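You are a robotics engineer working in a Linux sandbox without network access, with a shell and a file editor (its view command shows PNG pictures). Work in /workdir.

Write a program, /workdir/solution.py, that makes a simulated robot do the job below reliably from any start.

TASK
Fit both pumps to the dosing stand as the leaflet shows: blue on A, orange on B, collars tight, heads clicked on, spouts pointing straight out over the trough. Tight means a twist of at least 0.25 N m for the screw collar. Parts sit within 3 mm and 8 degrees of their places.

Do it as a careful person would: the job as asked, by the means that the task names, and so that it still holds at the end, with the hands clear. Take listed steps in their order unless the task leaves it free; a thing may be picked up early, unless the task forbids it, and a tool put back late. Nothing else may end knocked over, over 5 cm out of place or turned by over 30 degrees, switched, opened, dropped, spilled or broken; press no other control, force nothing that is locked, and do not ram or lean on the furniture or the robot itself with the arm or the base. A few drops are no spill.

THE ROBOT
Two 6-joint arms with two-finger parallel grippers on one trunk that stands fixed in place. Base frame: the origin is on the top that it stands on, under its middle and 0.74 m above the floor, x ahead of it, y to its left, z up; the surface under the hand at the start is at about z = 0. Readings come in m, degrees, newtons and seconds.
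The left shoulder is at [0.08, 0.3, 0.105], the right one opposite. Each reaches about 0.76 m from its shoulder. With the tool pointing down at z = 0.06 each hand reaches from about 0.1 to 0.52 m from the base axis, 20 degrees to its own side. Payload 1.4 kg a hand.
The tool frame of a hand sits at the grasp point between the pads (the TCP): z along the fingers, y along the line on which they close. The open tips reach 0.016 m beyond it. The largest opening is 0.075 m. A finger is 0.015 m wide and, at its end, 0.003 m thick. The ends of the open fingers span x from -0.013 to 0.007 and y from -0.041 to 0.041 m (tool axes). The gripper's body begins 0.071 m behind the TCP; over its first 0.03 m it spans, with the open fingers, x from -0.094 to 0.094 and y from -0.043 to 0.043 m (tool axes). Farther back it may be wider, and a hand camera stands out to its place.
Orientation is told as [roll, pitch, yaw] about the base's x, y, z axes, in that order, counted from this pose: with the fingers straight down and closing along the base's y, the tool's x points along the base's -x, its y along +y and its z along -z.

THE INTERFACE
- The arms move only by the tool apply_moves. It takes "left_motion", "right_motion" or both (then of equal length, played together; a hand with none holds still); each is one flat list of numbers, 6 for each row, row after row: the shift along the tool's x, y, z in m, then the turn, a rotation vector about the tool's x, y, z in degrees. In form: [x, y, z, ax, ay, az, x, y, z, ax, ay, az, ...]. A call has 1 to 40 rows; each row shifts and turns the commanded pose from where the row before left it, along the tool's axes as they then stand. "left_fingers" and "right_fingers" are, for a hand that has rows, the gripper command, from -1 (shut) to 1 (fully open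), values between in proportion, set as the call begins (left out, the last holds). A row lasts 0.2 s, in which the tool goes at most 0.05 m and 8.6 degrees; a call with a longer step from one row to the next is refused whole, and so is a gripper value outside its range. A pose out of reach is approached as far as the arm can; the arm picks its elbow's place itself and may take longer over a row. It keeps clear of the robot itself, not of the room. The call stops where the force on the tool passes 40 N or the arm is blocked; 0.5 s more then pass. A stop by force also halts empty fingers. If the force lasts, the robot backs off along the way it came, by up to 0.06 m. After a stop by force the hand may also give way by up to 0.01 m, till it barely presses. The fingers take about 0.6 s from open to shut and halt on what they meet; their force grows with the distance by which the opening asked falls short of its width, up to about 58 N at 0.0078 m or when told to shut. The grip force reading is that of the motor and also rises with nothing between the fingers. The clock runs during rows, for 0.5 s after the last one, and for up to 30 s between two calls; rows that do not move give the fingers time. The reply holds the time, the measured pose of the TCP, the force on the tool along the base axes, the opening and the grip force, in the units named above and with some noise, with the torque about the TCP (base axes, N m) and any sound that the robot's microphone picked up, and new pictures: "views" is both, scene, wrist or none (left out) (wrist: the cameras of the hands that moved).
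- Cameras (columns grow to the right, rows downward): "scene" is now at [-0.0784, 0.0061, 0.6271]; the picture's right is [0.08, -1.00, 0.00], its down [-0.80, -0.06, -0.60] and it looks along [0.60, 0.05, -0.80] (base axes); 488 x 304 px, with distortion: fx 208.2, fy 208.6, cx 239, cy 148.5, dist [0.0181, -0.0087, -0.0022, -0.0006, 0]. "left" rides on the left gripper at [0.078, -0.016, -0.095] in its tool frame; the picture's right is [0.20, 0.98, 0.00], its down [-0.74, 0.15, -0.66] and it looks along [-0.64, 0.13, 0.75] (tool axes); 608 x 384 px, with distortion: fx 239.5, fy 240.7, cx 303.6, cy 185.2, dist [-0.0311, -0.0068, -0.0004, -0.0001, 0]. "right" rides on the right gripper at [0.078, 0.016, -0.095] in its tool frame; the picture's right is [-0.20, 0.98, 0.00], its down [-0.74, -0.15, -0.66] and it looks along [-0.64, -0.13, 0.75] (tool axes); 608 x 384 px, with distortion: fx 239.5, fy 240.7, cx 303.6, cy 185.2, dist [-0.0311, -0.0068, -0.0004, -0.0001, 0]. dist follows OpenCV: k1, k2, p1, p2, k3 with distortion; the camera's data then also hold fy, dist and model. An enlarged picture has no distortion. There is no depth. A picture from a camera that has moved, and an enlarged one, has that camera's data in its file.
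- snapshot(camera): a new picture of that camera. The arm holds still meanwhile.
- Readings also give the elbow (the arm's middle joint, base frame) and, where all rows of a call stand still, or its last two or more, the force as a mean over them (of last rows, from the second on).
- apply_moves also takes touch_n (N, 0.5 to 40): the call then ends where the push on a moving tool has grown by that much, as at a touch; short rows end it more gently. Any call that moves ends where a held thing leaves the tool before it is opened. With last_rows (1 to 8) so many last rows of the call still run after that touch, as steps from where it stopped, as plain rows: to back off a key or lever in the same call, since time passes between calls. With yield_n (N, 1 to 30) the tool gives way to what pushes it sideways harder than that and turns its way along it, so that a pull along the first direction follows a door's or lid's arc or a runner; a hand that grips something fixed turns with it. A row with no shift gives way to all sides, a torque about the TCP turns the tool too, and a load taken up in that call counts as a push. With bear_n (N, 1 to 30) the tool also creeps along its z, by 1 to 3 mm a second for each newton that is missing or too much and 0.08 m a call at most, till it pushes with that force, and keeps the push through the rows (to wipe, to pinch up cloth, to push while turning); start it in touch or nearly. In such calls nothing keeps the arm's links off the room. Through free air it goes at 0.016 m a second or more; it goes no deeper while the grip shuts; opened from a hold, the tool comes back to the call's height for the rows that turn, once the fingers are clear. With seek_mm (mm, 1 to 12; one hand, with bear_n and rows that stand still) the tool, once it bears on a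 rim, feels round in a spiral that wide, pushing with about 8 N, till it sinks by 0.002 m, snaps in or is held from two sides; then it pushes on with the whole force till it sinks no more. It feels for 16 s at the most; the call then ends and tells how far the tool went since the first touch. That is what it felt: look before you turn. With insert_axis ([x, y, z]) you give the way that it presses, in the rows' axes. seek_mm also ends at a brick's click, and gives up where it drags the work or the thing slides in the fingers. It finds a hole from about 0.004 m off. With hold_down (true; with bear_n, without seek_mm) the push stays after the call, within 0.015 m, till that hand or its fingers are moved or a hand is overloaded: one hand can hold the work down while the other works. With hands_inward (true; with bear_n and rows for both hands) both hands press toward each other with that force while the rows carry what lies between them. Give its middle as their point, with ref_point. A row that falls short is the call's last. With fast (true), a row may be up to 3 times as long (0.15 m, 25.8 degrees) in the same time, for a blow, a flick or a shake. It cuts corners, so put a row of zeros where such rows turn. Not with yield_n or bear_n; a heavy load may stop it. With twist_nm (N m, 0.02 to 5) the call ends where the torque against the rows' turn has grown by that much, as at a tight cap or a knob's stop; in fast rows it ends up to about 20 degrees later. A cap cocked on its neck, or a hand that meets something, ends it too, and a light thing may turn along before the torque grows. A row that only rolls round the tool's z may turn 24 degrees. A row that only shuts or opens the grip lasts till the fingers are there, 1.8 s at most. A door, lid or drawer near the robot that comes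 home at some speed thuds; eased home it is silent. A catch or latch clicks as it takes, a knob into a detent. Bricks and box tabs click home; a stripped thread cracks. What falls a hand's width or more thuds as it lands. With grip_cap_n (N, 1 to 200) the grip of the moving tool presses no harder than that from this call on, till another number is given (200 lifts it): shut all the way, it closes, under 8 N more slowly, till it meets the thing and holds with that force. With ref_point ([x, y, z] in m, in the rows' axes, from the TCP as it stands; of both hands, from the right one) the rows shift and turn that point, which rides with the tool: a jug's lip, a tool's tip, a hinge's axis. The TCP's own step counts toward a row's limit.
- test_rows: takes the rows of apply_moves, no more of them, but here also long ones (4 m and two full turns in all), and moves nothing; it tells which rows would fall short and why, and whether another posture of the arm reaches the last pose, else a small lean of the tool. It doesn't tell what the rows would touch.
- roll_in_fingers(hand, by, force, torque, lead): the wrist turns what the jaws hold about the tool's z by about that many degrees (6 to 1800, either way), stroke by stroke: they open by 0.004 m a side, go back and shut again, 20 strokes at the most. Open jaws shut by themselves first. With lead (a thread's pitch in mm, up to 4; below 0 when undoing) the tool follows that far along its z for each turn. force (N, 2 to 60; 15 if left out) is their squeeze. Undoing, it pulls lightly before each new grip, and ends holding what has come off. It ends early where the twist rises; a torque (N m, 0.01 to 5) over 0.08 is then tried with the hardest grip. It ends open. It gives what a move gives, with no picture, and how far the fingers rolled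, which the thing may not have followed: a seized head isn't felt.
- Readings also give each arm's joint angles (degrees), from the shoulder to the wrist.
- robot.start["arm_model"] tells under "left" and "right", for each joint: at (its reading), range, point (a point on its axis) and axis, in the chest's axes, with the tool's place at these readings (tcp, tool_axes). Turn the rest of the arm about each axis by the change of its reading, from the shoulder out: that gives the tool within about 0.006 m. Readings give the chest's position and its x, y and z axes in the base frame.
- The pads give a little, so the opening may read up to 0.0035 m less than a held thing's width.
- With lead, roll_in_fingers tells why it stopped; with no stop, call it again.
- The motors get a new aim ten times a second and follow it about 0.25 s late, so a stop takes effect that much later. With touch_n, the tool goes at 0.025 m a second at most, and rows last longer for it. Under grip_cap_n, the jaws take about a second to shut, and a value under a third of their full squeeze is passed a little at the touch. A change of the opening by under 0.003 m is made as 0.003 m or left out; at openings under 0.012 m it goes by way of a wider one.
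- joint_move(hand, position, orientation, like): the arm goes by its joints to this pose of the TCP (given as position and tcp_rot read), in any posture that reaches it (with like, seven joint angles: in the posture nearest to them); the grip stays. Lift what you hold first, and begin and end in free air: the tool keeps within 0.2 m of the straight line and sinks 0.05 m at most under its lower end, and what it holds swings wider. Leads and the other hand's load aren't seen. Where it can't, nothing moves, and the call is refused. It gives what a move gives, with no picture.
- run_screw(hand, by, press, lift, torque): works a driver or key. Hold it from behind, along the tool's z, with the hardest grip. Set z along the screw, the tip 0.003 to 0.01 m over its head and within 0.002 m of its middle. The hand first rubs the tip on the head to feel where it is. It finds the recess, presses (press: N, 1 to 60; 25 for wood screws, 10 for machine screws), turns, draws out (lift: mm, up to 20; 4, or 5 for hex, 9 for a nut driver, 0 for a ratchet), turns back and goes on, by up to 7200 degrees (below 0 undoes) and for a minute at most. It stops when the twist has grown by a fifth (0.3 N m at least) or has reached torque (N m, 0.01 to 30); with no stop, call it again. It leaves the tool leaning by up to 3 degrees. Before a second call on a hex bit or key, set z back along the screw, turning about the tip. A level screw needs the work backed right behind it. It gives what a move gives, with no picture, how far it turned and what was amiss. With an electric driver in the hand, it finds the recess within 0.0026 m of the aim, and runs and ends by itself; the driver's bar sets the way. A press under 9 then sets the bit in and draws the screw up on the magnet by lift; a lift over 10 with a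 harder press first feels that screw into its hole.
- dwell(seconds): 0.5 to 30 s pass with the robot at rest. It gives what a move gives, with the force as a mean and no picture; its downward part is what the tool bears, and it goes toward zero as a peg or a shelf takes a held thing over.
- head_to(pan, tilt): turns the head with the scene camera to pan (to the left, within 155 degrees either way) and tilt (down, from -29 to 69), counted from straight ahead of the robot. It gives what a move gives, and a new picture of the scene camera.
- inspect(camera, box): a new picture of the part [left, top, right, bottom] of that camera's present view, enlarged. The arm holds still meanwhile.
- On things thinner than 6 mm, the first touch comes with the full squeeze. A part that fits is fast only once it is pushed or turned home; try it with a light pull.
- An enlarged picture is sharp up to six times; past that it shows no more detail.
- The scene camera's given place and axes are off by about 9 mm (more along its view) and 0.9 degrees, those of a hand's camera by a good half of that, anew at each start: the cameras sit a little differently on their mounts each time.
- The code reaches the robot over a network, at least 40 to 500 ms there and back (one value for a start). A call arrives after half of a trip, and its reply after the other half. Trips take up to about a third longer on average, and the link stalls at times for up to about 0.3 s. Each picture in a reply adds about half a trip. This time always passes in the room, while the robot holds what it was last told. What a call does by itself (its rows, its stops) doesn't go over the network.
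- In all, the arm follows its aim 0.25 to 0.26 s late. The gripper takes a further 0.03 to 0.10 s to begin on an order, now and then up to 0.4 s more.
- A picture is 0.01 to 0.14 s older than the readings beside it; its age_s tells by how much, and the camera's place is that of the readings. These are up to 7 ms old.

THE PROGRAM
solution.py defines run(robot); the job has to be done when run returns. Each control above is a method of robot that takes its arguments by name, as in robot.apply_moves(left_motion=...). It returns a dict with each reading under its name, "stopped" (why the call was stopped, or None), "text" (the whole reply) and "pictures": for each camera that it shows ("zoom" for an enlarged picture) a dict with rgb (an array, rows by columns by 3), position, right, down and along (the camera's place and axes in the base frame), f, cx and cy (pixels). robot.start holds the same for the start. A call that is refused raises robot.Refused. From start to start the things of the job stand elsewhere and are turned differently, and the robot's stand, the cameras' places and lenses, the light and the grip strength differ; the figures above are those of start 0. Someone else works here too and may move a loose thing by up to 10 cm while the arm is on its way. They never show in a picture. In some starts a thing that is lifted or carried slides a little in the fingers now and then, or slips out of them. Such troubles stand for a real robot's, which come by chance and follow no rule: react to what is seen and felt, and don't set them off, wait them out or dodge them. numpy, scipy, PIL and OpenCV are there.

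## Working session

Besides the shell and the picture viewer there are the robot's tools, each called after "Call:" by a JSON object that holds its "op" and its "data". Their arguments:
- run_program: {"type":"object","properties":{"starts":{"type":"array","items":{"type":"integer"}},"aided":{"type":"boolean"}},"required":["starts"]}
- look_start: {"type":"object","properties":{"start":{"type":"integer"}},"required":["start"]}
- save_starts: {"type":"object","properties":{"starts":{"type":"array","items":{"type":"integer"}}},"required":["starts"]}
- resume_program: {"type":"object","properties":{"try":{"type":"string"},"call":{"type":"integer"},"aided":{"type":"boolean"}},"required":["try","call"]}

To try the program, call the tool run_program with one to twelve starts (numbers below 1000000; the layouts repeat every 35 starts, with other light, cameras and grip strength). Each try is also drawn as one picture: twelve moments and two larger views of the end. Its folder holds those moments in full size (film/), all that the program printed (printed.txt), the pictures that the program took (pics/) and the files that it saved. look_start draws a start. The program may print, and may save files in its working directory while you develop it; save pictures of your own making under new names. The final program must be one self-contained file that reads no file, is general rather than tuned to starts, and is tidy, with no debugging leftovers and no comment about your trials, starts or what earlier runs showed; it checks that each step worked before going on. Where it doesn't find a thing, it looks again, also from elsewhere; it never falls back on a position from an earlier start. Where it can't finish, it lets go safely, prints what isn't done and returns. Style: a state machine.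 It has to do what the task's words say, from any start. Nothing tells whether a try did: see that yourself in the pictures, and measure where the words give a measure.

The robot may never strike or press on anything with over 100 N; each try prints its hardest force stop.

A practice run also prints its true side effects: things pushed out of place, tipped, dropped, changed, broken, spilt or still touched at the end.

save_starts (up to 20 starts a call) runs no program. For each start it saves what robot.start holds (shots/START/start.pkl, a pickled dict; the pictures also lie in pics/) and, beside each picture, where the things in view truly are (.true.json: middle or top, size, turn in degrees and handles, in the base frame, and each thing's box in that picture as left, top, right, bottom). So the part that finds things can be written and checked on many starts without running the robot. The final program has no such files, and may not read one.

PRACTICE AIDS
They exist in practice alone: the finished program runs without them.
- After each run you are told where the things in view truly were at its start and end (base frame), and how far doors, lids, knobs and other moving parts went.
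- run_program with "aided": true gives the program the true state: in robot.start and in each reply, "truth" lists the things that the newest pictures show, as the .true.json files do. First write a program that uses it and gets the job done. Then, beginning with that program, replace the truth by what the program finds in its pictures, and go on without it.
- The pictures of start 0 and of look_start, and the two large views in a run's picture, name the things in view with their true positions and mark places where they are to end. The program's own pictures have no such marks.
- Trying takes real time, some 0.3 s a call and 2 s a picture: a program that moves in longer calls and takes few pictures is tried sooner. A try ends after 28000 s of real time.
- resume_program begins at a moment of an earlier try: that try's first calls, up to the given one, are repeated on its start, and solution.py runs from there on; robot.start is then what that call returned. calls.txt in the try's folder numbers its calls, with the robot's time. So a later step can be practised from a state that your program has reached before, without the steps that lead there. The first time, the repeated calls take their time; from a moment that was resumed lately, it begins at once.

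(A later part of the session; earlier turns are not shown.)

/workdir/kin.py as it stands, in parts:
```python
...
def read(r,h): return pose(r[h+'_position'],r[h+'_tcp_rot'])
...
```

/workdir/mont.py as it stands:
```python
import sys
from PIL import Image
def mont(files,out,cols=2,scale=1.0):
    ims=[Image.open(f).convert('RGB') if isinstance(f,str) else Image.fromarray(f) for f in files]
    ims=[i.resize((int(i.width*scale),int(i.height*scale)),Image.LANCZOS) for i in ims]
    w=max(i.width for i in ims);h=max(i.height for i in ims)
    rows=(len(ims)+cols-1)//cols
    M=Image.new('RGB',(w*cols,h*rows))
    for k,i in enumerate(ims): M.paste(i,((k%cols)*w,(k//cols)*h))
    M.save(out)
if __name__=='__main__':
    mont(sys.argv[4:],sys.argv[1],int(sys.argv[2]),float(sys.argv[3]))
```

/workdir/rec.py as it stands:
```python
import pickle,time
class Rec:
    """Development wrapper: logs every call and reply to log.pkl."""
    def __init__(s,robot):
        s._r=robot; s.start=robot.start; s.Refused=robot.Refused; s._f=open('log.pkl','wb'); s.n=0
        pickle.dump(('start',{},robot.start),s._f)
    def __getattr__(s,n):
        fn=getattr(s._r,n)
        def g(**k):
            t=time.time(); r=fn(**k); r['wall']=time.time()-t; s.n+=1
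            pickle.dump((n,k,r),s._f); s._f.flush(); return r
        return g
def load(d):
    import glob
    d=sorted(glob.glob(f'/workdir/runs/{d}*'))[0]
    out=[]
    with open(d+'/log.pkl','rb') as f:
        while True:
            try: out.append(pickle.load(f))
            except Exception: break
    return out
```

Call:
{"op": "run_program", "data": {"starts": [0,1,2,3,4,5,9,10,13,15,17,18], "aided": true}}

```text
start 0: the program ran to its end; ended at 102 s after 115 calls; force stops 0; side effects: none; picture: runs/005_start0/film.png
truly, at the start (base frame, m): dosing stand middle [0.237, -0.02, 0.057], turned 2.0 degrees; blue pump barrel middle [0.485, 0.128, 0.014], turned -41.0 degrees; blue stroke ring middle [0.278, -0.339, 0.014], turned 139.0 degrees; orange pump barrel middle [0.409, -0.241, 0.022], turned 143.0 degrees; orange stroke ring middle [0.355, 0.351, 0.013], turned 5.0 degrees; screw collar middle [0.336, 0.135, 0.018], turned -13.0 degrees; blue pump head middle [0.223, 0.206, 0.017], turned -137.0 degrees; screw collar middle [0.26, -0.163, 0.016], turned 165.0 degrees; orange pump head middle [0.373, -0.311, 0.022], turned -89.0 degrees; second pump parts board middle [0.34, -0.265, 0.055], turned -90.0 degrees; first pump parts board middle [0.34, 0.225, 0.055], turned -90.0 degrees; pump leaflet middle [0.6, -0.085, 0.133], turned -86.0 degrees
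truly, at the end (base frame, m): dosing stand middle [0.237, -0.02, 0.057], turned 2.0 degrees; blue pump barrel middle [0.485, 0.128, 0.014], turned -41.0 degrees; blue stroke ring middle [0.278, -0.339, 0.014], turned 139.0 degrees; orange pump barrel middle [0.409, -0.241, 0.022], turned 143.0 degrees; orange stroke ring middle [0.355, 0.351, 0.013], turned 5.0 degrees; screw collar middle [0.336, 0.135, 0.018], turned -13.0 degrees; blue pump head middle [0.223, 0.206, 0.017], turned -137.0 degrees; screw collar middle [0.26, -0.163, 0.016], turned 165.0 degrees; orange pump head middle [0.373, -0.311, 0.022], turned -89.0 degrees; second pump parts board middle [0.34, -0.265, 0.055], turned -90.0 degrees; first pump parts board middle [0.34, 0.225, 0.055], turned -90.0 degrees
Thu Dec 24 00:05:21 2026

start 1: the program ran to its end; ended at 90 s after 115 calls; force stops 0; side effects: none; picture: runs/005_start1/film.png
truly, at the start (base frame, m): dosing stand middle [0.233, 0.037, 0.057], turned 0.0 degrees; blue pump barrel middle [0.288, 0.245, 0.022], turned 100.0 degrees; blue stroke ring middle [0.271, -0.185, 0.014], turned 48.0 degrees; orange pump barrel middle [0.339, -0.217, 0.022], turned -130.0 degrees; orange stroke ring middle [0.276, 0.327, 0.022], turned -133.0 degrees; screw collar middle [0.207, 0.198, 0.018], turned -47.0 degrees; blue pump head middle [0.386, 0.321, 0.022], turned 175.0 degrees; screw collar middle [0.217, -0.149, 0.018], turned 88.0 degrees; orange pump head middle [0.247, -0.338, 0.017], turned -10.0 degrees; first pump parts board middle [0.29, 0.275, 0.055], turned -90.0 degrees; second pump parts board middle [0.29, -0.216, 0.055], turned -91.0 degrees; pump leaflet middle [0.574, 0.032, 0.133],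 turned -76.0 degrees
truly, at the end (base frame, m): dosing stand middle [0.233, 0.037, 0.057], turned 0.0 degrees; blue pump barrel middle [0.288, 0.245, 0.022], turned 100.0 degrees; blue stroke ring middle [0.271, -0.185, 0.014], turned 48.0 degrees; orange pump barrel middle [0.339, -0.217, 0.022], turned -130.0 degrees; orange stroke ring middle [0.276, 0.327, 0.022], turned -133.0 degrees; screw collar middle [0.207, 0.198, 0.018], turned -47.0 degrees; blue pump head middle [0.386, 0.321, 0.022], turned 175.0 degrees; screw collar middle [0.217, -0.149, 0.018], turned 88.0 degrees; orange pump head middle [0.247, -0.338, 0.017], turned -10.0 degrees; first pump parts board middle [0.29, 0.275, 0.055], turned -90.0 degrees; second pump parts board middle [0.29, -0.216, 0.055], turned -91.0 degrees
Thu Dec 24 00:05:13 2026

start 2: the program ran to its end; ended at 53 s after 75 calls; force stops 0; side effects: none; picture: runs/005_start2/film.png
truly, at the start (base frame, m): dosing stand middle [0.23, 0.006, 0.057], turned -166.0 degrees; blue pump barrel middle [0.33, 0.261, 0.022], turned -121.0 degrees; blue stroke ring middle [0.23, -0.18, 0.011], turned -115.0 degrees; orange pump barrel middle [0.291, -0.3, 0.022], turned -15.0 degrees; orange stroke ring middle [0.353, 0.188, 0.022], turned 171.0 degrees; screw collar middle [0.267, 0.158, 0.018], turned -102.0 degrees; blue pump head middle [0.433, 0.293, 0.022], turned 72.0 degrees; screw collar middle [0.345, -0.161, 0.016], turned 97.0 degrees; orange pump head middle [0.425, -0.299, 0.022], turned 40.0 degrees; second pump parts board middle [0.336, -0.267, 0.055], turned -89.0 degrees; first pump parts board middle [0.34, 0.225, 0.055], turned -90.0 degrees; pump leaflet middle [0.606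, 0.012, 0.133], turned -90.0 degrees
truly, at the end (base frame, m): dosing stand middle [0.23, 0.006, 0.057], turned -166.0 degrees; blue pump barrel middle [0.33, 0.261, 0.022], turned -121.0 degrees; blue stroke ring middle [0.23, -0.18, 0.011], turned -115.0 degrees; orange pump barrel middle [0.291, -0.3, 0.022], turned -15.0 degrees; orange stroke ring middle [0.353, 0.188, 0.022], turned 171.0 degrees; screw collar middle [0.267, 0.158, 0.018], turned -102.0 degrees; blue pump head middle [0.433, 0.293, 0.022], turned 72.0 degrees; screw collar middle [0.345, -0.161, 0.016], turned 97.0 degrees; orange pump head middle [0.425, -0.299, 0.022], turned 40.0 degrees; second pump parts board middle [0.336, -0.267, 0.055], turned -89.0 degrees
Thu Dec 24 00:04:13 2026

start 3: the program ran to its end; ended at 85 s after 75 calls; force stops 0; side effects: none; picture: runs/005_start3/film.png
truly, at the start (base frame, m): dosing stand middle [0.309, 0.039, 0.057], turned -9.0 degrees; blue pump barrel middle [0.267, 0.242, 0.022], turned 163.0 degrees; blue stroke ring middle [0.359, -0.209, 0.014], turned 176.0 degrees; orange pump barrel middle [0.235, -0.305, 0.019], turned -77.0 degrees; orange stroke ring middle [0.27, 0.359, 0.022], turned 98.0 degrees; screw collar middle [0.331, 0.225, 0.018], turned 179.0 degrees; blue pump head middle [0.436, 0.257, 0.022], turned -172.0 degrees; screw collar middle [0.253, -0.169, 0.018], turned 116.0 degrees; orange pump head middle [0.396, -0.29, 0.022], turned -126.0 degrees; first pump parts board middle [0.342, 0.282, 0.055], turned -89.0 degrees; second pump parts board middle [0.34, -0.215, 0.055], turned -90.0 degrees; pump leaflet middle [0.587, 0.087, 0.133], turned -89.0 degrees
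truly, at the end (base frame, m): dosing stand middle [0.309, 0.039, 0.057], turned -9.0 degrees; blue pump barrel middle [0.267, 0.242, 0.022], turned 163.0 degrees; blue stroke ring middle [0.359, -0.209, 0.014], turned 176.0 degrees; orange pump barrel middle [0.235, -0.305, 0.019], turned -77.0 degrees; orange stroke ring middle [0.27, 0.359, 0.022], turned 98.0 degrees; screw collar middle [0.331, 0.225, 0.018], turned 179.0 degrees; blue pump head middle [0.436, 0.257, 0.022], turned -172.0 degrees; screw collar middle [0.253, -0.169, 0.018], turned 116.0 degrees; orange pump head middle [0.396, -0.29, 0.022], turned -126.0 degrees; first pump parts board middle [0.342, 0.282, 0.055], turned -89.0 degrees
Thu Dec 24 00:04:09 2026

start 4: the program ran to its end; ended at 14 s after 15 calls; force stops 0; side effects: none; picture: runs/005_start4/film.png
truly, at the start (base frame, m): dosing stand middle [0.306, -0.005, 0.057], turned -157.0 degrees; blue pump barrel middle [0.414, 0.145, 0.024], turned 141.0 degrees; blue stroke ring middle [0.448, -0.331, 0.014], turned -92.0 degrees; orange pump barrel middle [0.352, -0.178, 0.022], turned 95.0 degrees; orange stroke ring middle [0.468, 0.26, 0.013], turned -90.0 degrees; screw collar middle [0.23, 0.171, 0.016], turned -77.0 degrees; blue pump head middle [0.29, 0.317, 0.022], turned 113.0 degrees; screw collar middle [0.235, -0.227, 0.017], turned 38.0 degrees; orange pump head middle [0.379, -0.295, 0.022], turned -152.0 degrees; second pump parts board middle [0.345, -0.26, 0.055], turned -81.0 degrees; first pump parts board middle [0.34, 0.225, 0.055], turned -90.0 degrees; pump leaflet middle [0.602, -0.014, 0.133], turned -90.0 degrees
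truly, at the end (base frame, m): dosing stand middle [0.306, -0.005, 0.057], turned -157.0 degrees; blue pump barrel middle [0.414, 0.145, 0.024], turned 141.0 degrees; blue stroke ring middle [0.448, -0.331, 0.014], turned -92.0 degrees; orange pump barrel middle [0.352, -0.178, 0.022], turned 95.0 degrees; orange stroke ring middle [0.468, 0.26, 0.013], turned -90.0 degrees; screw collar middle [0.23, 0.171, 0.016], turned -77.0 degrees; blue pump head middle [0.29, 0.317, 0.022], turned 113.0 degrees; screw collar middle [0.235, -0.227, 0.017], turned 38.0 degrees; orange pump head middle [0.379, -0.295, 0.022], turned -152.0 degrees; second pump parts board middle [0.345, -0.26, 0.055], turned -81.0 degrees; first pump parts board middle [0.34, 0.225, 0.055], turned -90.0 degrees
Thu Dec 24 00:02:13 2026

start 5: the program ran to its end; ended at 6 s after 15 calls; force stops 0; side effects: none; picture: runs/005_start5/film.png
truly, at the start (base frame, m): dosing stand middle [0.289, -0.048, 0.057], turned -179.0 degrees; blue pump barrel middle [0.181, 0.114, 0.02], turned 121.0 degrees; blue stroke ring middle [0.227, -0.323, 0.014], turned 84.0 degrees; orange pump barrel middle [0.316, -0.301, 0.022], turned 113.0 degrees; orange stroke ring middle [0.306, 0.167, 0.022], turned -54.0 degrees; screw collar middle [0.278, 0.081, 0.018], turned -21.0 degrees; blue pump head middle [0.235, 0.294, 0.016], turned 141.0 degrees; screw collar middle [0.248, -0.218, 0.018], turned 41.0 degrees; orange pump head middle [0.334, -0.428, 0.012], turned -36.0 degrees; second pump parts board middle [0.298, -0.303, 0.055], turned -89.0 degrees; first pump parts board middle [0.29, 0.175, 0.055], turned -90.0 degrees; pump leaflet middle [0.558, -0.112, 0.133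], turned -89.0 degrees
truly, at the end (base frame, m): dosing stand middle [0.289, -0.048, 0.057], turned -179.0 degrees; blue pump barrel middle [0.181, 0.114, 0.02], turned 121.0 degrees; blue stroke ring middle [0.227, -0.323, 0.014], turned 84.0 degrees; orange pump barrel middle [0.316, -0.301, 0.022], turned 113.0 degrees; orange stroke ring middle [0.306, 0.167, 0.022], turned -54.0 degrees; screw collar middle [0.278, 0.081, 0.018], turned -21.0 degrees; blue pump head middle [0.235, 0.294, 0.016], turned 141.0 degrees; screw collar middle [0.248, -0.218, 0.018], turned 41.0 degrees; orange pump head middle [0.334, -0.428, 0.012], turned -36.0 degrees; second pump parts board middle [0.298, -0.303, 0.055], turned -89.0 degrees
Thu Dec 24 00:02:06 2026

start 9: the program ran to its end; ended at 9 s after 15 calls; force stops 0; side effects: none; picture: runs/005_start9/film.png
truly, at the start (base frame, m): dosing stand middle [0.319, -0.065, 0.057], turned 28.0 degrees; blue pump barrel middle [0.418, 0.125, 0.09], turned -61.0 degrees; blue stroke ring middle [0.25, -0.403, 0.013], turned -63.0 degrees; orange pump barrel middle [0.379, -0.295, 0.022], turned 33.0 degrees; orange stroke ring middle [0.317, 0.22, 0.022], turned 38.0 degrees; screw collar middle [0.29, 0.13, 0.018], turned -90.0 degrees; blue pump head middle [0.398, 0.213, 0.022], turned -23.0 degrees; screw collar middle [0.254, -0.266, 0.018], turned -89.0 degrees; orange pump head middle [0.354, -0.436, 0.016], turned 19.0 degrees; second pump parts board middle [0.347, -0.313, 0.055], turned -95.0 degrees; first pump parts board middle [0.34, 0.175, 0.055], turned -90.0 degrees; pump leaflet middle [0.619, -0.035, 0.133], turned -93.0 degrees
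truly, at the end (base frame, m): dosing stand middle [0.319, -0.065, 0.057], turned 28.0 degrees; blue pump barrel middle [0.418, 0.125, 0.09], turned -61.0 degrees; blue stroke ring middle [0.25, -0.403, 0.013], turned -63.0 degrees; orange pump barrel middle [0.379, -0.295, 0.022], turned 33.0 degrees; orange stroke ring middle [0.317, 0.22, 0.022], turned 38.0 degrees; screw collar middle [0.29, 0.13, 0.018], turned -90.0 degrees; blue pump head middle [0.398, 0.213, 0.022], turned -23.0 degrees; screw collar middle [0.254, -0.266, 0.018], turned -89.0 degrees; orange pump head middle [0.354, -0.436, 0.016], turned 19.0 degrees; second pump parts board middle [0.347, -0.313, 0.055], turned -95.0 degrees
Thu Dec 24 00:03:24 2026

start 10: the program ran to its end; ended at 7 s after 15 calls; force stops 0; side effects: none; picture: runs/005_start10/film.png
truly, at the start (base frame, m): dosing stand middle [0.262, -0.027, 0.057], turned -4.0 degrees; blue pump barrel middle [0.418, 0.27, 0.022], turned -32.0 degrees; blue stroke ring middle [0.307, -0.282, 0.014], turned -128.0 degrees; orange pump barrel middle [0.354, -0.229, 0.022], turned 30.0 degrees; orange stroke ring middle [0.388, 0.344, 0.013], turned 179.0 degrees; screw collar middle [0.298, 0.162, 0.018], turned -127.0 degrees; blue pump head middle [0.288, 0.301, 0.022], turned 170.0 degrees; screw collar middle [0.266, -0.37, 0.016], turned -164.0 degrees; orange pump head middle [0.423, -0.321, 0.022], turned -6.0 degrees; second pump parts board middle [0.34, -0.265, 0.055], turned -90.0 degrees; first pump parts board middle [0.34, 0.225, 0.055], turned -90.0 degrees; pump leaflet middle [0.603, 0.03, 0.133], turned -85.0 degrees
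truly, at the end (base frame, m): dosing stand middle [0.262, -0.027, 0.057], turned -4.0 degrees; blue pump barrel middle [0.418, 0.27, 0.022], turned -32.0 degrees; blue stroke ring middle [0.307, -0.282, 0.014], turned -128.0 degrees; orange pump barrel middle [0.354, -0.229, 0.022], turned 30.0 degrees; orange stroke ring middle [0.388, 0.344, 0.013], turned 179.0 degrees; screw collar middle [0.298, 0.162, 0.018], turned -127.0 degrees; blue pump head middle [0.288, 0.301, 0.022], turned 170.0 degrees; screw collar middle [0.266, -0.37, 0.016], turned -164.0 degrees; orange pump head middle [0.423, -0.321, 0.022], turned -6.0 degrees; second pump parts board middle [0.34, -0.265, 0.055], turned -90.0 degrees; first pump parts board middle [0.34, 0.225, 0.055], turned -90.0 degrees
Thu Dec 24 00:03:17 2026

start 13: the program ran to its end; ended at 11 s after 15 calls; force stops 0; side effects: none; picture: runs/005_start13/film.png
truly, at the start (base frame, m): dosing stand middle [0.237, -0.076, 0.057], turned 16.0 degrees; blue pump barrel middle [0.252, 0.278, 0.02], turned -55.0 degrees; blue stroke ring middle [0.336, -0.406, 0.011], turned 70.0 degrees; orange pump barrel middle [0.244, -0.371, 0.022], turned 14.0 degrees; orange stroke ring middle [0.248, 0.163, 0.022], turned 36.0 degrees; screw collar middle [0.18, 0.143, 0.017], turned -101.0 degrees; blue pump head middle [0.413, 0.195, 0.016], turned 87.0 degrees; screw collar middle [0.2, -0.31, 0.018], turned 27.0 degrees; orange pump head middle [0.34, -0.319, 0.022], turned 102.0 degrees; second pump parts board middle [0.293, -0.304, 0.055], turned -90.0 degrees; first pump parts board middle [0.286, 0.182, 0.055], turned -89.0 degrees; pump leaflet middle [0.567, -0.115, 0.133], turned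 -74.0 degrees
truly, at the end (base frame, m): dosing stand middle [0.237, -0.076, 0.057], turned 16.0 degrees; blue pump barrel middle [0.252, 0.278, 0.02], turned -55.0 degrees; blue stroke ring middle [0.336, -0.406, 0.011], turned 70.0 degrees; orange pump barrel middle [0.244, -0.371, 0.022], turned 14.0 degrees; orange stroke ring middle [0.248, 0.163, 0.022], turned 36.0 degrees; screw collar middle [0.18, 0.143, 0.017], turned -101.0 degrees; blue pump head middle [0.413, 0.195, 0.016], turned 87.0 degrees; screw collar middle [0.2, -0.31, 0.018], turned 27.0 degrees; orange pump head middle [0.34, -0.319, 0.022], turned 102.0 degrees; second pump parts board middle [0.293, -0.304, 0.055], turned -90.0 degrees
Thu Dec 24 00:03:26 2026

start 15: the program ran to its end; ended at 5 s after 15 calls; force stops 0; side effects: none; picture: runs/005_start15/film.png
truly, at the start (base frame, m): dosing stand middle [0.278, -0.031, 0.057], turned -162.0 degrees; blue pump barrel middle [0.427, 0.166, 0.022], turned -15.0 degrees; blue stroke ring middle [0.245, -0.362, 0.014], turned -76.0 degrees; orange pump barrel middle [0.419, -0.236, 0.022], turned 0.0 degrees; orange stroke ring middle [0.361, 0.35, 0.013], turned -170.0 degrees; screw collar middle [0.275, 0.141, 0.018], turned 95.0 degrees; blue pump head middle [0.294, 0.281, 0.022], turned -176.0 degrees; screw collar middle [0.231, -0.295, 0.018], turned 122.0 degrees; orange pump head middle [0.386, -0.395, 0.012], turned 36.0 degrees; second pump parts board middle [0.325, -0.27, 0.055], turned -86.0 degrees; first pump parts board middle [0.33, 0.225, 0.055], turned -84.0 degrees; pump leaflet middle [0.618, 0.034, 0.133], turned -97.0 degrees
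truly, at the end (base frame, m): dosing stand middle [0.278, -0.031, 0.057], turned -162.0 degrees; blue pump barrel middle [0.427, 0.166, 0.022], turned -15.0 degrees; blue stroke ring middle [0.245, -0.362, 0.014], turned -76.0 degrees; orange pump barrel middle [0.419, -0.236, 0.022], turned 0.0 degrees; orange stroke ring middle [0.361, 0.35, 0.013], turned -170.0 degrees; screw collar middle [0.275, 0.141, 0.018], turned 95.0 degrees; blue pump head middle [0.294, 0.281, 0.022], turned -176.0 degrees; screw collar middle [0.231, -0.295, 0.018], turned 122.0 degrees; orange pump head middle [0.386, -0.395, 0.012], turned 36.0 degrees; second pump parts board middle [0.325, -0.27, 0.055], turned -86.0 degrees; first pump parts board middle [0.33, 0.225, 0.055], turned -84.0 degrees
Thu Dec 24 00:02:41 2026

start 17: the program ran to its end; ended at 7 s after 15 calls; force stops 0; side effects: none; picture: runs/005_start17/film.png
truly, at the start (base frame, m): dosing stand middle [0.347, 0.023, 0.057], turned -95.0 degrees; blue pump barrel middle [0.299, 0.214, 0.022], turned 44.0 degrees; blue stroke ring middle [0.235, -0.283, 0.012], turned -166.0 degrees; orange pump barrel middle [0.285, -0.21, 0.022], turned 49.0 degrees; orange stroke ring middle [0.26, 0.383, 0.017], turned 65.0 degrees; screw collar middle [0.304, 0.312, 0.018], turned -153.0 degrees; blue pump head middle [0.434, 0.31, 0.022], turned -179.0 degrees; screw collar middle [0.313, -0.32, 0.016], turned -106.0 degrees; orange pump head middle [0.405, -0.3, 0.022], turned 98.0 degrees; first pump parts board middle [0.34, 0.275, 0.055], turned -90.0 degrees; second pump parts board middle [0.34, -0.215, 0.055], turned -90.0 degrees; pump leaflet middle [0.602, 0.026, 0.133], turned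 -86.0 degrees
truly, at the end (base frame, m): dosing stand middle [0.347, 0.023, 0.057], turned -95.0 degrees; blue pump barrel middle [0.299, 0.214, 0.022], turned 44.0 degrees; blue stroke ring middle [0.235, -0.283, 0.012], turned -166.0 degrees; orange pump barrel middle [0.285, -0.21, 0.022], turned 49.0 degrees; orange stroke ring middle [0.26, 0.383, 0.017], turned 65.0 degrees; screw collar middle [0.304, 0.312, 0.018], turned -153.0 degrees; blue pump head middle [0.434, 0.31, 0.022], turned -179.0 degrees; screw collar middle [0.313, -0.32, 0.016], turned -106.0 degrees; orange pump head middle [0.405, -0.3, 0.022], turned 98.0 degrees; first pump parts board middle [0.34, 0.275, 0.055], turned -90.0 degrees
Thu Dec 24 00:02:08 2026

start 18: the program ran to its end; ended at 6 s after 15 calls; force stops 0; side effects: none; picture: runs/005_start18/film.png
truly, at the start (base frame, m): dosing stand middle [0.294, -0.146, 0.057], turned -161.0 degrees; blue pump barrel middle [0.362, 0.055, 0.022], turned -126.0 degrees; blue stroke ring middle [0.315, -0.404, 0.014], turned 151.0 degrees; orange pump barrel middle [0.24, -0.466, 0.02], turned 172.0 degrees; orange stroke ring middle [0.28, 0.2, 0.022], turned -93.0 degrees; screw collar middle [0.432, 0.048, 0.018], turned 82.0 degrees; blue pump head middle [0.231, 0.076, 0.022], turned -53.0 degrees; screw collar middle [0.323, -0.341, 0.018], turned 8.0 degrees; orange pump head middle [0.43, -0.435, 0.025], turned -84.0 degrees; second pump parts board middle [0.34, -0.365, 0.055], turned -90.0 degrees; first pump parts board middle [0.34, 0.125, 0.055], turned -90.0 degrees; pump leaflet middle [0.601, -0.2, 0.133], turned -88.0 degrees
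truly, at the end (base frame, m): dosing stand middle [0.294, -0.146, 0.057], turned -161.0 degrees; blue pump barrel middle [0.362, 0.055, 0.022], turned -126.0 degrees; blue stroke ring middle [0.315, -0.404, 0.014], turned 151.0 degrees; orange pump barrel middle [0.24, -0.466, 0.02], turned 172.0 degrees; orange stroke ring middle [0.28, 0.2, 0.022], turned -93.0 degrees; screw collar middle [0.432, 0.048, 0.018], turned 82.0 degrees; blue pump head middle [0.231, 0.076, 0.022], turned -53.0 degrees; screw collar middle [0.323, -0.341, 0.018], turned 8.0 degrees; orange pump head middle [0.43, -0.435, 0.025], turned -84.0 degrees; second pump parts board middle [0.34, -0.365, 0.055], turned -90.0 degrees
Thu Dec 24 00:03:22 2026
```

```bash
cd /workdir; for d in runs/*; do echo $d $(tail -1 $d/printed.txt | cut -c1-30); done
```

```text
runs/001_start0 {'position': array([-0.0784,
runs/003_start0 [0, 0, 0, 0, 0, 0] 1 50.5 [0.3
runs/004_start0 46 zoom 2.00 times; it has an
runs/005_start0 Thu Dec 24 00:05:21 2026
runs/005_start1 Thu Dec 24 00:05:13 2026
runs/005_start10 Thu Dec 24 00:03:17 2026
runs/005_start13 Thu Dec 24 00:03:26 2026
runs/005_start15 Thu Dec 24 00:02:41 2026
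runs/005_start17 Thu Dec 24 00:02:08 2026
runs/005_start18 Thu Dec 24 00:03:22 2026
runs/005_start2 Thu Dec 24 00:04:13 2026
runs/005_start3 Thu Dec 24 00:04:09 2026
runs/005_start4 Thu Dec 24 00:02:13 2026
runs/005_start5 Thu Dec 24 00:02:06 2026
runs/005_start9 Thu Dec 24 00:03:24 2026
```

```bash
cd /workdir; mkdir -p src
cat > src/10_geometry.py <<'E'
import itertools

import cv2
import numpy as np
from scipy.spatial.transform import Rotation

MM = 0.001
DEG = np.pi / 180
EX, EY, EZ = np.eye(3)


# ---------------------------------------------------------------- frames

def turn(vector):
    return Rotation.from_rotvec(vector).as_matrix()


def turn_of(matrix):
    return Rotation.from_matrix(matrix[..., :3, :3]).as_rotvec()


def frame(rotation=None, origin=None):
    result = np.eye(4)
    if rotation is not None:
        result[:3, :3] = rotation
    if origin is not None:
        result[:3, 3] = origin
    return result


def shift(x=0.0, y=0.0, z=0.0):
    return frame(None, (x, y, z))


def spin(axis, angle, about=(0.0, 0.0, 0.0)):
    rotation = turn(np.asarray(axis) * angle)
    return frame(rotation, about - rotation @ about)


def inverse(pose):
    return np.linalg.inv(pose)


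def carry(pose, points):
    return np.asarray(points) @ pose[:3, :3].T + pose[:3, 3]


def nudge(twist):
    """The frame of a small shift and turn, given as six numbers."""
    return frame(turn(twist[3:]), twist[:3])


def twist_of(pose):
    return np.concatenate([pose[:3, 3], turn_of(pose)])


def length(vector):
    return np.linalg.norm(vector, axis=-1)


def unit(vector):
    vector = np.asarray(vector, float)
    return vector / np.maximum(length(vector), 1e-12)[..., None]


def angle_between(a, b):
    return np.arctan2(length(np.cross(a, b)), np.dot(a, b))


def aligning(a, b):
    """The least rotation that takes direction a to direction b."""
    return turn(unit(np.cross(a, b)) * angle_between(a, b))


def heading(vector):
    return np.arctan2(vector[1], vector[0])


def wrapped(angle):
    return (angle + np.pi) % (2 * np.pi) - np.pi


def blend(a, b, share):
    """The pose part of the way from a to b."""
    rotation = a[:3, :3] @ turn(turn_of(inverse(a) @ b) * share)
    return frame(rotation, a[:3, 3] + (b[:3, 3] - a[:3, 3]) * share)


def on_table(x, y, yaw):
    return frame(turn(EZ * yaw), (x, y, 0.0))
E
cat > src/20_mesh.py <<'E'
# ---------------------------------------------------------------- shapes

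BLUE, ORANGE, BLACK, WHITE, GREY, UNSEEN = range(6)

# For each paint, the mix of log red, green and blue that sets it off from what lies around it.
CONTRAST = np.array([[-1.8, 0, 1.8], [3.2, -3.2, 0], [-0.9, -0.9, 0], [0, 1.0, 2.4],
                     [-2.6, 0, 2.6], [0, 0, 0]], np.float32)


def circle(radius, z, count=40):
    angles = np.arange(count) * 2 * np.pi / count
    return np.stack([radius * np.cos(angles), radius * np.sin(angles), np.full(count, z)], 1)


def lathe(profile, at=(0, 0, 0)):
    """The rings of a turned part; the profile (radius, height in mm) runs up its outside."""
    return np.array([circle(radius, z) for radius, z in profile]) + at


def slab(half_x, half_y, corner, profile, at=(0, 0, 0)):
    """The rings of a closed block; the profile gives inset and height in mm."""
    angles = np.linspace(0, np.pi / 2, 6) if corner else np.array([np.pi / 4])
    rings = []
    for inset, z in profile:
        radius = max(corner - inset, 0.05 if corner else 0.0)
        rings.append([(sx * (half_x - inset - radius) + radius * np.cos(angle + k * np.pi / 2),
                       sy * (half_y - inset - radius) + radius * np.sin(angle + k * np.pi / 2), z)
                      for k, (sx, sy) in enumerate([(1, 1), (-1, 1), (-1, -1), (1, -1)])
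                      for angle in angles])
    return capped(np.array(rings)) + at


def pipe(path):
    """The rings of a round pipe along a path of (x, z, radius) in mm."""
    centres = np.array([(x, 0.0, z) for x, z, _ in path])
    steps = unit(np.diff(centres, axis=0))
    ways = unit(np.vstack([steps[:1], steps[:-1] + steps[1:], steps[-1:]]))
    return capped(np.array([centre + circle(stop[2], 0, 20) @ [np.cross(EY, way), EY, way]
                            for centre, way, stop in zip(centres, ways, path)]))


def capped(rings):
    ends = [np.tile(ring.mean(0), (1, len(ring), 1)) for ring in (rings[0], rings[-1])]
    return np.concatenate([ends[0], rings, ends[1]])


class Shape:
    """A mesh made of stacks of rings, with sample points along all its edges."""

    def __init__(self, lofts, spacing=1.5, counts=None):
        edges, triangles, paints = [], [], []
        for rings, paint in lofts:
            rings = np.asarray(rings, float) * MM
            ahead = np.roll(rings, -1, 1)
            normal = unit(np.cross(ahead[1:] - rings[:-1], rings[1:] - ahead[:-1]))
            coat = np.broadcast_to(np.reshape(paint, (-1, 1, 1)), normal.shape[:2] + (1,))
            edges.append(np.concatenate([rings[1:-1], ahead[1:-1], normal[:-1], normal[1:],
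                                         coat[:-1], coat[1:]], 2).reshape(-1, 14))
            edges.append(np.concatenate([rings[:-1], rings[1:], np.roll(normal, 1, 1), normal,
                                         coat, coat], 2).reshape(-1, 14))
            for corners in ((rings[:-1], ahead[:-1], ahead[1:]), (rings[:-1], ahead[1:], rings[1:])):
                triangles.append(np.stack(corners, 2).reshape(-1, 3, 3))
                paints.append(coat.ravel())
        triangles = np.concatenate(triangles)
        facing = np.cross(triangles[:, 1] - triangles[:, 0], triangles[:, 2] - triangles[:, 0])
        solid = length(facing) > 1e-10
        self.triangles, self.facing = triangles[solid], facing[solid]
        self.coats = np.concatenate(paints)[solid]
        corners = self.triangles.reshape(-1, 3)
        self.corners = np.unique(corners.round(6), axis=0)
        self.middle = (corners.min(0) + corners.max(0)) / 2
        self.radius = length(corners - self.middle).max()

        edges = np.concatenate(edges)
        spans = length(edges[:, 3:6] - edges[:, :3])
        if counts is None:
            counts = np.where(spans > 1e-4, np.maximum(np.round(spans / (spacing * MM)), 1), 0).astype(int)
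        self.counts = counts
        shares = np.concatenate([(np.arange(count) + 0.5) / count for count in counts if count])
        edges = np.repeat(edges, counts, 0)
        self.points = edges[:, :3] + (edges[:, 3:6] - edges[:, :3]) * shares[:, None]
        self.tangents = (edges[:, 3:6] - edges[:, :3]) / np.repeat(counts, counts)[:, None]
        self.normals = edges[:, 6:12].reshape(-1, 2, 3)
        self.paints = edges[:, 12:].astype(int)
        self.sharp = (self.normals[:, 0] * self.normals[:, 1]).sum(1) < np.cos(50 * DEG)

    def edges_from(self, eye):
        """The samples on outlines and creases: index, whether on an outline, and paint."""
        front = np.einsum('nij,nj->ni', self.normals, eye - self.points) > 0
        outline = front[:, 0] != front[:, 1]
        paint = np.where(front[:, 0], self.paints[:, 0], self.paints[:, 1])
        index = np.flatnonzero((outline | (front.all(1) & self.sharp)) & (paint != UNSEEN))
        return index, outline[index], paint[index]
E
cat > src/30_vision.py <<'E'
# ---------------------------------------------------------------- pictures

class View:
    """A picture with its lens. Poses that its methods take are in the camera's frame."""

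    def __init__(self, picture):
        self.rgb = cv2.GaussianBlur(np.asarray(picture['rgb'], np.float32), (0, 0), 0.7)
        self.height, self.width = self.rgb.shape[:2]
        self.focal = np.array([picture['f'], picture.get('fy', picture['f'])], float)
        self.centre = np.array([picture['cx'], picture['cy']], float) - PIXEL_ORIGIN
        self.dist = np.asarray(picture.get('dist', np.zeros(5)), float)
        axes = np.array([picture['right'], picture['down'], picture['along']], float).T
        self.told = frame(Rotation.from_matrix(axes).as_matrix(), picture['position'])
        self.pose = self.told
        self.blurred = {}

    def pixels(self, points):
        flat = points[..., :2] / np.maximum(points[..., 2:], 1e-3)
        if self.dist.any():
            k1, k2, p1, p2, k3 = self.dist
            x, y = np.clip(flat[..., 0], -2, 2), np.clip(flat[..., 1], -2, 2)
            r2 = np.minimum(x * x + y * y, 2.8)
            flat = flat * (1 + r2 * (k1 + r2 * (k2 + r2 * k3)))[..., None] + np.stack(
                [2 * p1 * x * y + p2 * (r2 + 2 * x * x), p1 * (r2 + 2 * y * y) + 2 * p2 * x * y], -1)
        return flat * self.focal + self.centre

    def within(self, pixels, border=0):
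        return ((pixels >= border) & (pixels <= [self.width - 1 - border, self.height - 1 - border])).all(-1)

    def ground(self, pixel, z):
        """The point of the room at height z that shows at this pixel."""
        ray = np.append((pixel - self.centre) / self.focal, 1.0)
        for _ in range(4):
            ray[:2] += (pixel - self.pixels(ray)) / self.focal
        ray = self.pose[:3, :3] @ ray
        return self.pose[:3, 3] + ray * (z - self.pose[2, 3]) / min(ray[2], -1e-3)

    def contrasts(self, blur):
        """For each paint, an image that is higher on that paint."""
        if blur not in self.blurred:
            logs = np.log(self.rgb + 10)
            self.blurred[blur] = cv2.GaussianBlur(logs, (0, 0), blur) @ CONTRAST.T
        return self.blurred[blur]

    def step_across(self, pixels, normals, paints, reach):
        """How clearly, up to 1, each paint ends within reach of its pixel."""
        image = self.contrasts(round(0.3 + 0.35 * reach, 1))
        sides = []
        for sign in (-1, 1):
            at = np.rint(pixels + sign * reach * normals).astype(np.int32)
            sides.append(image[np.clip(at[..., 1], 0, self.height - 1),
                               np.clip(at[..., 0], 0, self.width - 1), paints])
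        return np.clip(sides[0] - sides[1], -0.3, 1.0) * self.within(pixels)

    def faces(self, shape, pose):
        """The triangles of a shape that face the camera, and their paints."""
        eye = inverse(pose)[:3, 3]
        front = ((eye - shape.triangles[:, 0]) * shape.facing).sum(1) > 0
        triangles = carry(pose, shape.triangles[front])
        ahead = triangles[:, :, 2].max(1) > 0.01
        return triangles[ahead], shape.coats[front][ahead]

    def hidden(self, points, bodies):
        """Which of the points lie behind one of the bodies (shape, pose)."""
        result = np.zeros(len(points), bool)
        depth = length(points)
        rays = points / depth[:, None]
        for shape, pose in bodies:
            middle = carry(pose, shape.middle)
            near = np.flatnonzero(~result & (length(np.cross(rays, middle)) < shape.radius)
                                  & (depth > length(middle) - shape.radius))
            if not len(near):
                continue
            a, b, c = self.faces(shape, pose)[0].transpose(1, 0, 2)
            through = np.ones((len(near), len(a)), bool)
            for p, q in ((a, b), (b, c), (c, a)):
                through &= rays[near] @ np.cross(p, q).T <= 0
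            ray, face = np.nonzero(through)
            normal = np.cross(b - a, c - a)[face]
            hit = (normal * a[face]).sum(1) / np.minimum((normal * rays[near[ray]]).sum(1), -1e-15)
            result[near[ray[hit < depth[near[ray]] - 1.2 * MM]]] = True
        return result


class Edges:
    """The visible edge samples of one body in one view, and the picture's edges near them."""

    def __init__(self, view, shape, pose, others=(), limit=400):
        index, outline, paint = shape.edges_from(inverse(pose)[:3, 3])
        points = carry(pose, shape.points[index])
        pixels = view.pixels(points)
        along = view.pixels(points + shape.tangents[index] @ pose[:3, :3].T) - pixels
        keep = np.flatnonzero(view.within(pixels, 3) & (points[:, 2] > 0.02))
        run = np.cumsum(length(along[keep]))
        if len(keep):
            keep = keep[np.diff(run // max(2.0, run[-1] / (2 * limit)), prepend=-1) > 0]
        keep = keep[~view.hidden(points[keep], [(shape, pose)])]
        self.expected = len(keep)
        keep = keep[~view.hidden(points[keep], others)]
        bulge = unit(shape.normals[index[keep]].sum(1)) @ pose[:3, :3].T
        outward = view.pixels(points[keep] + bulge * MM) - pixels[keep]
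        normals = unit(along[keep] @ [[0, -1], [1, 0]])
        self.normals = normals * np.where((normals * outward).sum(1) < 0, -1, 1)[:, None]
        self.view, self.index, self.points = view, index[keep], shape.points[index[keep]]
        self.pixels, self.outline, self.paint = pixels[keep], outline[keep], paint[keep]

    def probe(self, reach):
        """Finds the best edges of the picture along each sample's normal."""
        steps = np.arange(-int(reach) - 4, int(reach) + 5)
        if not len(self.points):
            self.offsets = self.scores = np.zeros((0, 1))
            return
        line = self.pixels[:, None] + steps[:, None] * self.normals[:, None]
        beside = (self.normals @ [[0, 1], [-1, 0]])[:, None]
        colours = np.mean([cv2.remap(self.view.rgb, (line + side * beside).astype(np.float32), None,
                                     cv2.INTER_LINEAR, borderMode=cv2.BORDER_REPLICATE)
                           for side in (-1.2, 0, 1.2)], 0)
        slope = length(colours[:, 3:-1] - colours[:, 1:-3])
        before, here, after = slope[:, :-2], slope[:, 1:-1], slope[:, 2:]
        logs = np.log(colours + 10)
        change = logs[:, 1:-5] - logs[:, 5:-1]
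        painted = np.clip(np.einsum('nkc,nc->nk', change, CONTRAST[self.paint]), 0, 1) ** 2
        plain = np.clip(length(change) / 0.35, 0, 1) ** 2
        score = np.where(self.outline[:, None], np.maximum(painted, 0.15 * plain), 0.4 * plain)
        score = score * ((here >= before) & (here > after))
        offset = steps[3:-3] + np.clip(0.5 * (after - before) / np.maximum(2 * here - before - after, 1e-3), -1, 1)
        best = np.argsort(-score, 1)[:, :5]
        self.offsets = np.take_along_axis(offset, best, 1)
        self.scores = np.take_along_axis(score, best, 1)

    def moved(self, pose):
        """How far along its normal each sample lies from where it was probed."""
        return ((self.view.pixels(carry(pose, self.points)) - self.pixels) * self.normals).sum(1)

    def pull(self, moved, spread):
        """The distance from each sample to the edge that it likely belongs to, and how likely."""
        gaps = self.offsets - moved[:, None]
        odds = self.scores * np.exp(-0.5 * (gaps / spread) ** 2)
        total = odds.sum(1)
        return (odds * gaps).sum(1) / (total + 1e-9), total / (total + 0.2)

    def best_shift(self, reach):
        """The shift in the picture that lays the outline best on its paint, and how well."""
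        pick = np.flatnonzero(self.outline)
        pick = pick[::1 + len(pick) // 150]
        found, score = np.zeros(2), 0.0
        while len(pick) > 5 and reach > 2:
            step = max(reach / 12, 1.5)
            line = np.arange(-np.ceil(reach / step), np.ceil(reach / step) + 1) * step
            shifts = found + np.stack(np.meshgrid(line, line), -1).reshape(-1, 2)
            scores = self.view.step_across(self.pixels[pick] + shifts[:, None], self.normals[pick],
                                           self.paint[pick], max(step, 2.0)).mean(1)
            best = np.argmax(scores - 0.03 * (length(shifts - found) / reach) ** 2)
            found, score, reach = shifts[best], scores[best], 0 if step <= 2 else 2 * step
        return found, score


class Fit:
    """Adjusts some numbers until the edges of bodies lie on the edges in the pictures.

    tracks: (view, shape, bodies in the camera's frame that may hide it), one for each body seen.
    place: takes the numbers, gives each track's pose in its camera's frame.
    prior: the spread of each number around zero, or their covariance.
    """

    def __init__(self, tracks, place, prior, reaches=(10, 4), start=None):
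        prior = np.asarray(prior, float)
        self.root = np.diag(prior) if prior.ndim == 1 else np.linalg.cholesky(prior)
        scaled = np.zeros(len(prior)) if start is None else np.linalg.solve(self.root, start)
        identity = np.eye(len(prior))
        for reach in reaches:
            poses = place(self.root @ scaled)
            self.edges = []
            for k, (view, shape, others) in enumerate(tracks):
                mates = [(track[1], pose) for j, (track, pose) in enumerate(zip(tracks, poses))
                         if j != k and track[0] is view]
                self.edges.append(Edges(view, shape, poses[k], list(others) + mates))
                self.edges[-1].probe(reach)
            # Samples of one body err together, so many of them count as a few.
            worth = np.concatenate([np.full(len(e.points), 1 / (0.5 + len(e.points) / 150)) for e in self.edges])
            for count, spread in enumerate(np.geomspace(reach / 2, max(reach / 6, 1.0), 9)):
                moved = self.moved(place, scaled)
                pulls = [e.pull(m, spread) for e, m in zip(self.edges, moved)]
                gaps, odds = (np.concatenate(column) for column in zip(*pulls))
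                if count % 3 == 0:
                    here = np.concatenate(moved)
                    slopes = np.array([np.concatenate(self.moved(place, scaled + 1e-3 * e)) - here
                                       for e in identity]) * 1e3
                weighted = slopes * (odds * worth / max(spread / 2, 1.0))
                information = weighted @ slopes.T + identity
                scaled = scaled + np.linalg.solve(information, weighted @ gaps - scaled)
        self.values = self.root @ scaled
        self.strain = length(scaled)
        self.covariance = self.root @ inverse(information) @ self.root.T
        self.poses = place(self.values)
        self.hits = [pull[1] > 0.25 for pull in pulls]
        self.support = [hit.mean() if len(hit) else 0.0 for hit in self.hits]

    def moved(self, place, scaled):
        return [e.moved(pose) for e, pose in zip(self.edges, place(self.root @ scaled))]
E
cat > src/25_models.py <<'E'
PIXEL_ORIGIN = 0.0
E
cat > build.py <<'E'
import glob,sys
src='\n\n'.join(open(f).read().strip('\n')+'\n' for f in sorted(glob.glob('/workdir/src/*.py')))
open('/workdir/lib.py','w').write(src)
if len(sys.argv)>1:
    extra='' if sys.argv[1]=='final' else '\n\n'+open(sys.argv[1]).read()
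    open('/workdir/solution.py','w').write(src+extra)
E
cat > dbg.py <<'E'
from lib import *
from mont import mont
from rec import load
np.set_printoptions(precision=2,suppress=True,linewidth=170)
def draw(view,bodies,scale=2,crop=None,others=()):
    im=cv2.resize(np.clip(view.rgb,0,255).astype(np.uint8),None,fx=scale,fy=scale,interpolation=cv2.INTER_CUBIC)
    allp=[]
    for k,(sh,P) in enumerate(bodies):
        e=Edges(view,sh,P,[b for j,b in enumerate(bodies) if j!=k]+list(others)); allp.append(e.pixels)
        for u,o in zip(e.pixels,e.outline):
            x,y=np.rint((u+0.5)*scale-0.5).astype(int); cv2.circle(im,(int(x),int(y)),0 if scale<2 else 1,(0,255,0) if o else (255,0,255),-1)
    if crop:
        p=np.concatenate(allp[:1] if crop[2:] else allp)
        c=(p.min(0)+p.max(0))/2*scale if len(p) else np.array(im.shape[1::-1])/2
        x0=int(np.clip(c[0]-crop[0]/2,0,max(0,im.shape[1]-crop[0])));y0=int(np.clip(c[1]-crop[1]/2,0,max(0,im.shape[0]-crop[1])))
        im=im[y0:y0+crop[1],x0:x0+crop[0]]
    return im
def tpose(t,z=None): return on_table(t['centre'][0],t['centre'][1],t['yaw']*DEG)
E
cat > m0.py <<'E'
from dbg import *
def board(d,counts=None):
    return Shape([(slab(d['hx'],d['hy'],0,[(0,0),(0,d['h'])]),GREY),(lathe([(d['ro'],d['h']),(d['ro'],d['H']),(d['ri'],d['H']),(d['ri'],8),(0,8)],(d['tx'],d['ty'],0)),GREY),
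       (lathe([(d['pr'],8),(d['pr'],d['pH']),(0,d['pH'])],(d['px'],d['py'],0)),GREY)],3,counts)
BD=dict(hx=95,hy=100,h=8,ro=17.5,ri=13.5,H=110,tx=50,ty=55,px=-45,py=60,pr=4.5,pH=16)
def can(hx,hy,H,c,e,x,y,top,d):
    prof=[(0,d['h'])]+[(e*(1-np.cos(a)),H-e+e*np.sin(a)) for a in np.linspace(0,np.pi/2,5)]
    return [(slab(hx,hy,c,prof,(x,y,0)),WHITE),(lathe([(d['ro'],H),(d['ro'],top),(d['ri'],top),(d['ri'],H)],(x,y,0)),WHITE)]
def stand(d,counts=None):
    return Shape([(slab(d['hx'],d['hy'],0,[(0,0),(0,d['h'])]),BLACK)]+can(d['ax'],d['ay'],d['aH'],d['c'],d['e'],d['xa'],d['ya'],d['ta'],d)+can(d['bx'],d['by'],d['bH'],d['c'],d['e'],d['xb'],d['yb'],d['tb'],d),3,counts)
SD=dict(hx=120,hy=75,h=8,ax=50,ay=36,aH=98,c=10,e=8,xa=-50,ya=30,ta=114,bx=35,by=36,bH=88,xb=65,yb=30,tb=104,ro=17,ri=12.5)
if __name__=='__main__':
    ims=[]
    for s in (0,17):
        L=load(f'005_start{s}/'[:-1]+('' if s>9 else '')) 
        tr=L[3][2]['truth']
        for k in (4,7):
            v=View(L[k][2]['pictures']['zoom'])
            ims.append(draw(v,[(board(BD) if 'board' in t['name'] else stand(SD),inverse(v.told)@tpose(t)) for t in tr if 'board' in t['name'] or 'stand' in t['name']],1.5))
    mont(ims,'v/a.png',2)
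E
sed -i "s|d=sorted(glob.glob(f'/workdir/runs/{d}\*'))\[0\]|d=sorted(glob.glob(f'/workdir/runs/{d}*'),key=len)[0]|" rec.py
python3 build.py; python3 m0.py
```

```text
(no output)
```

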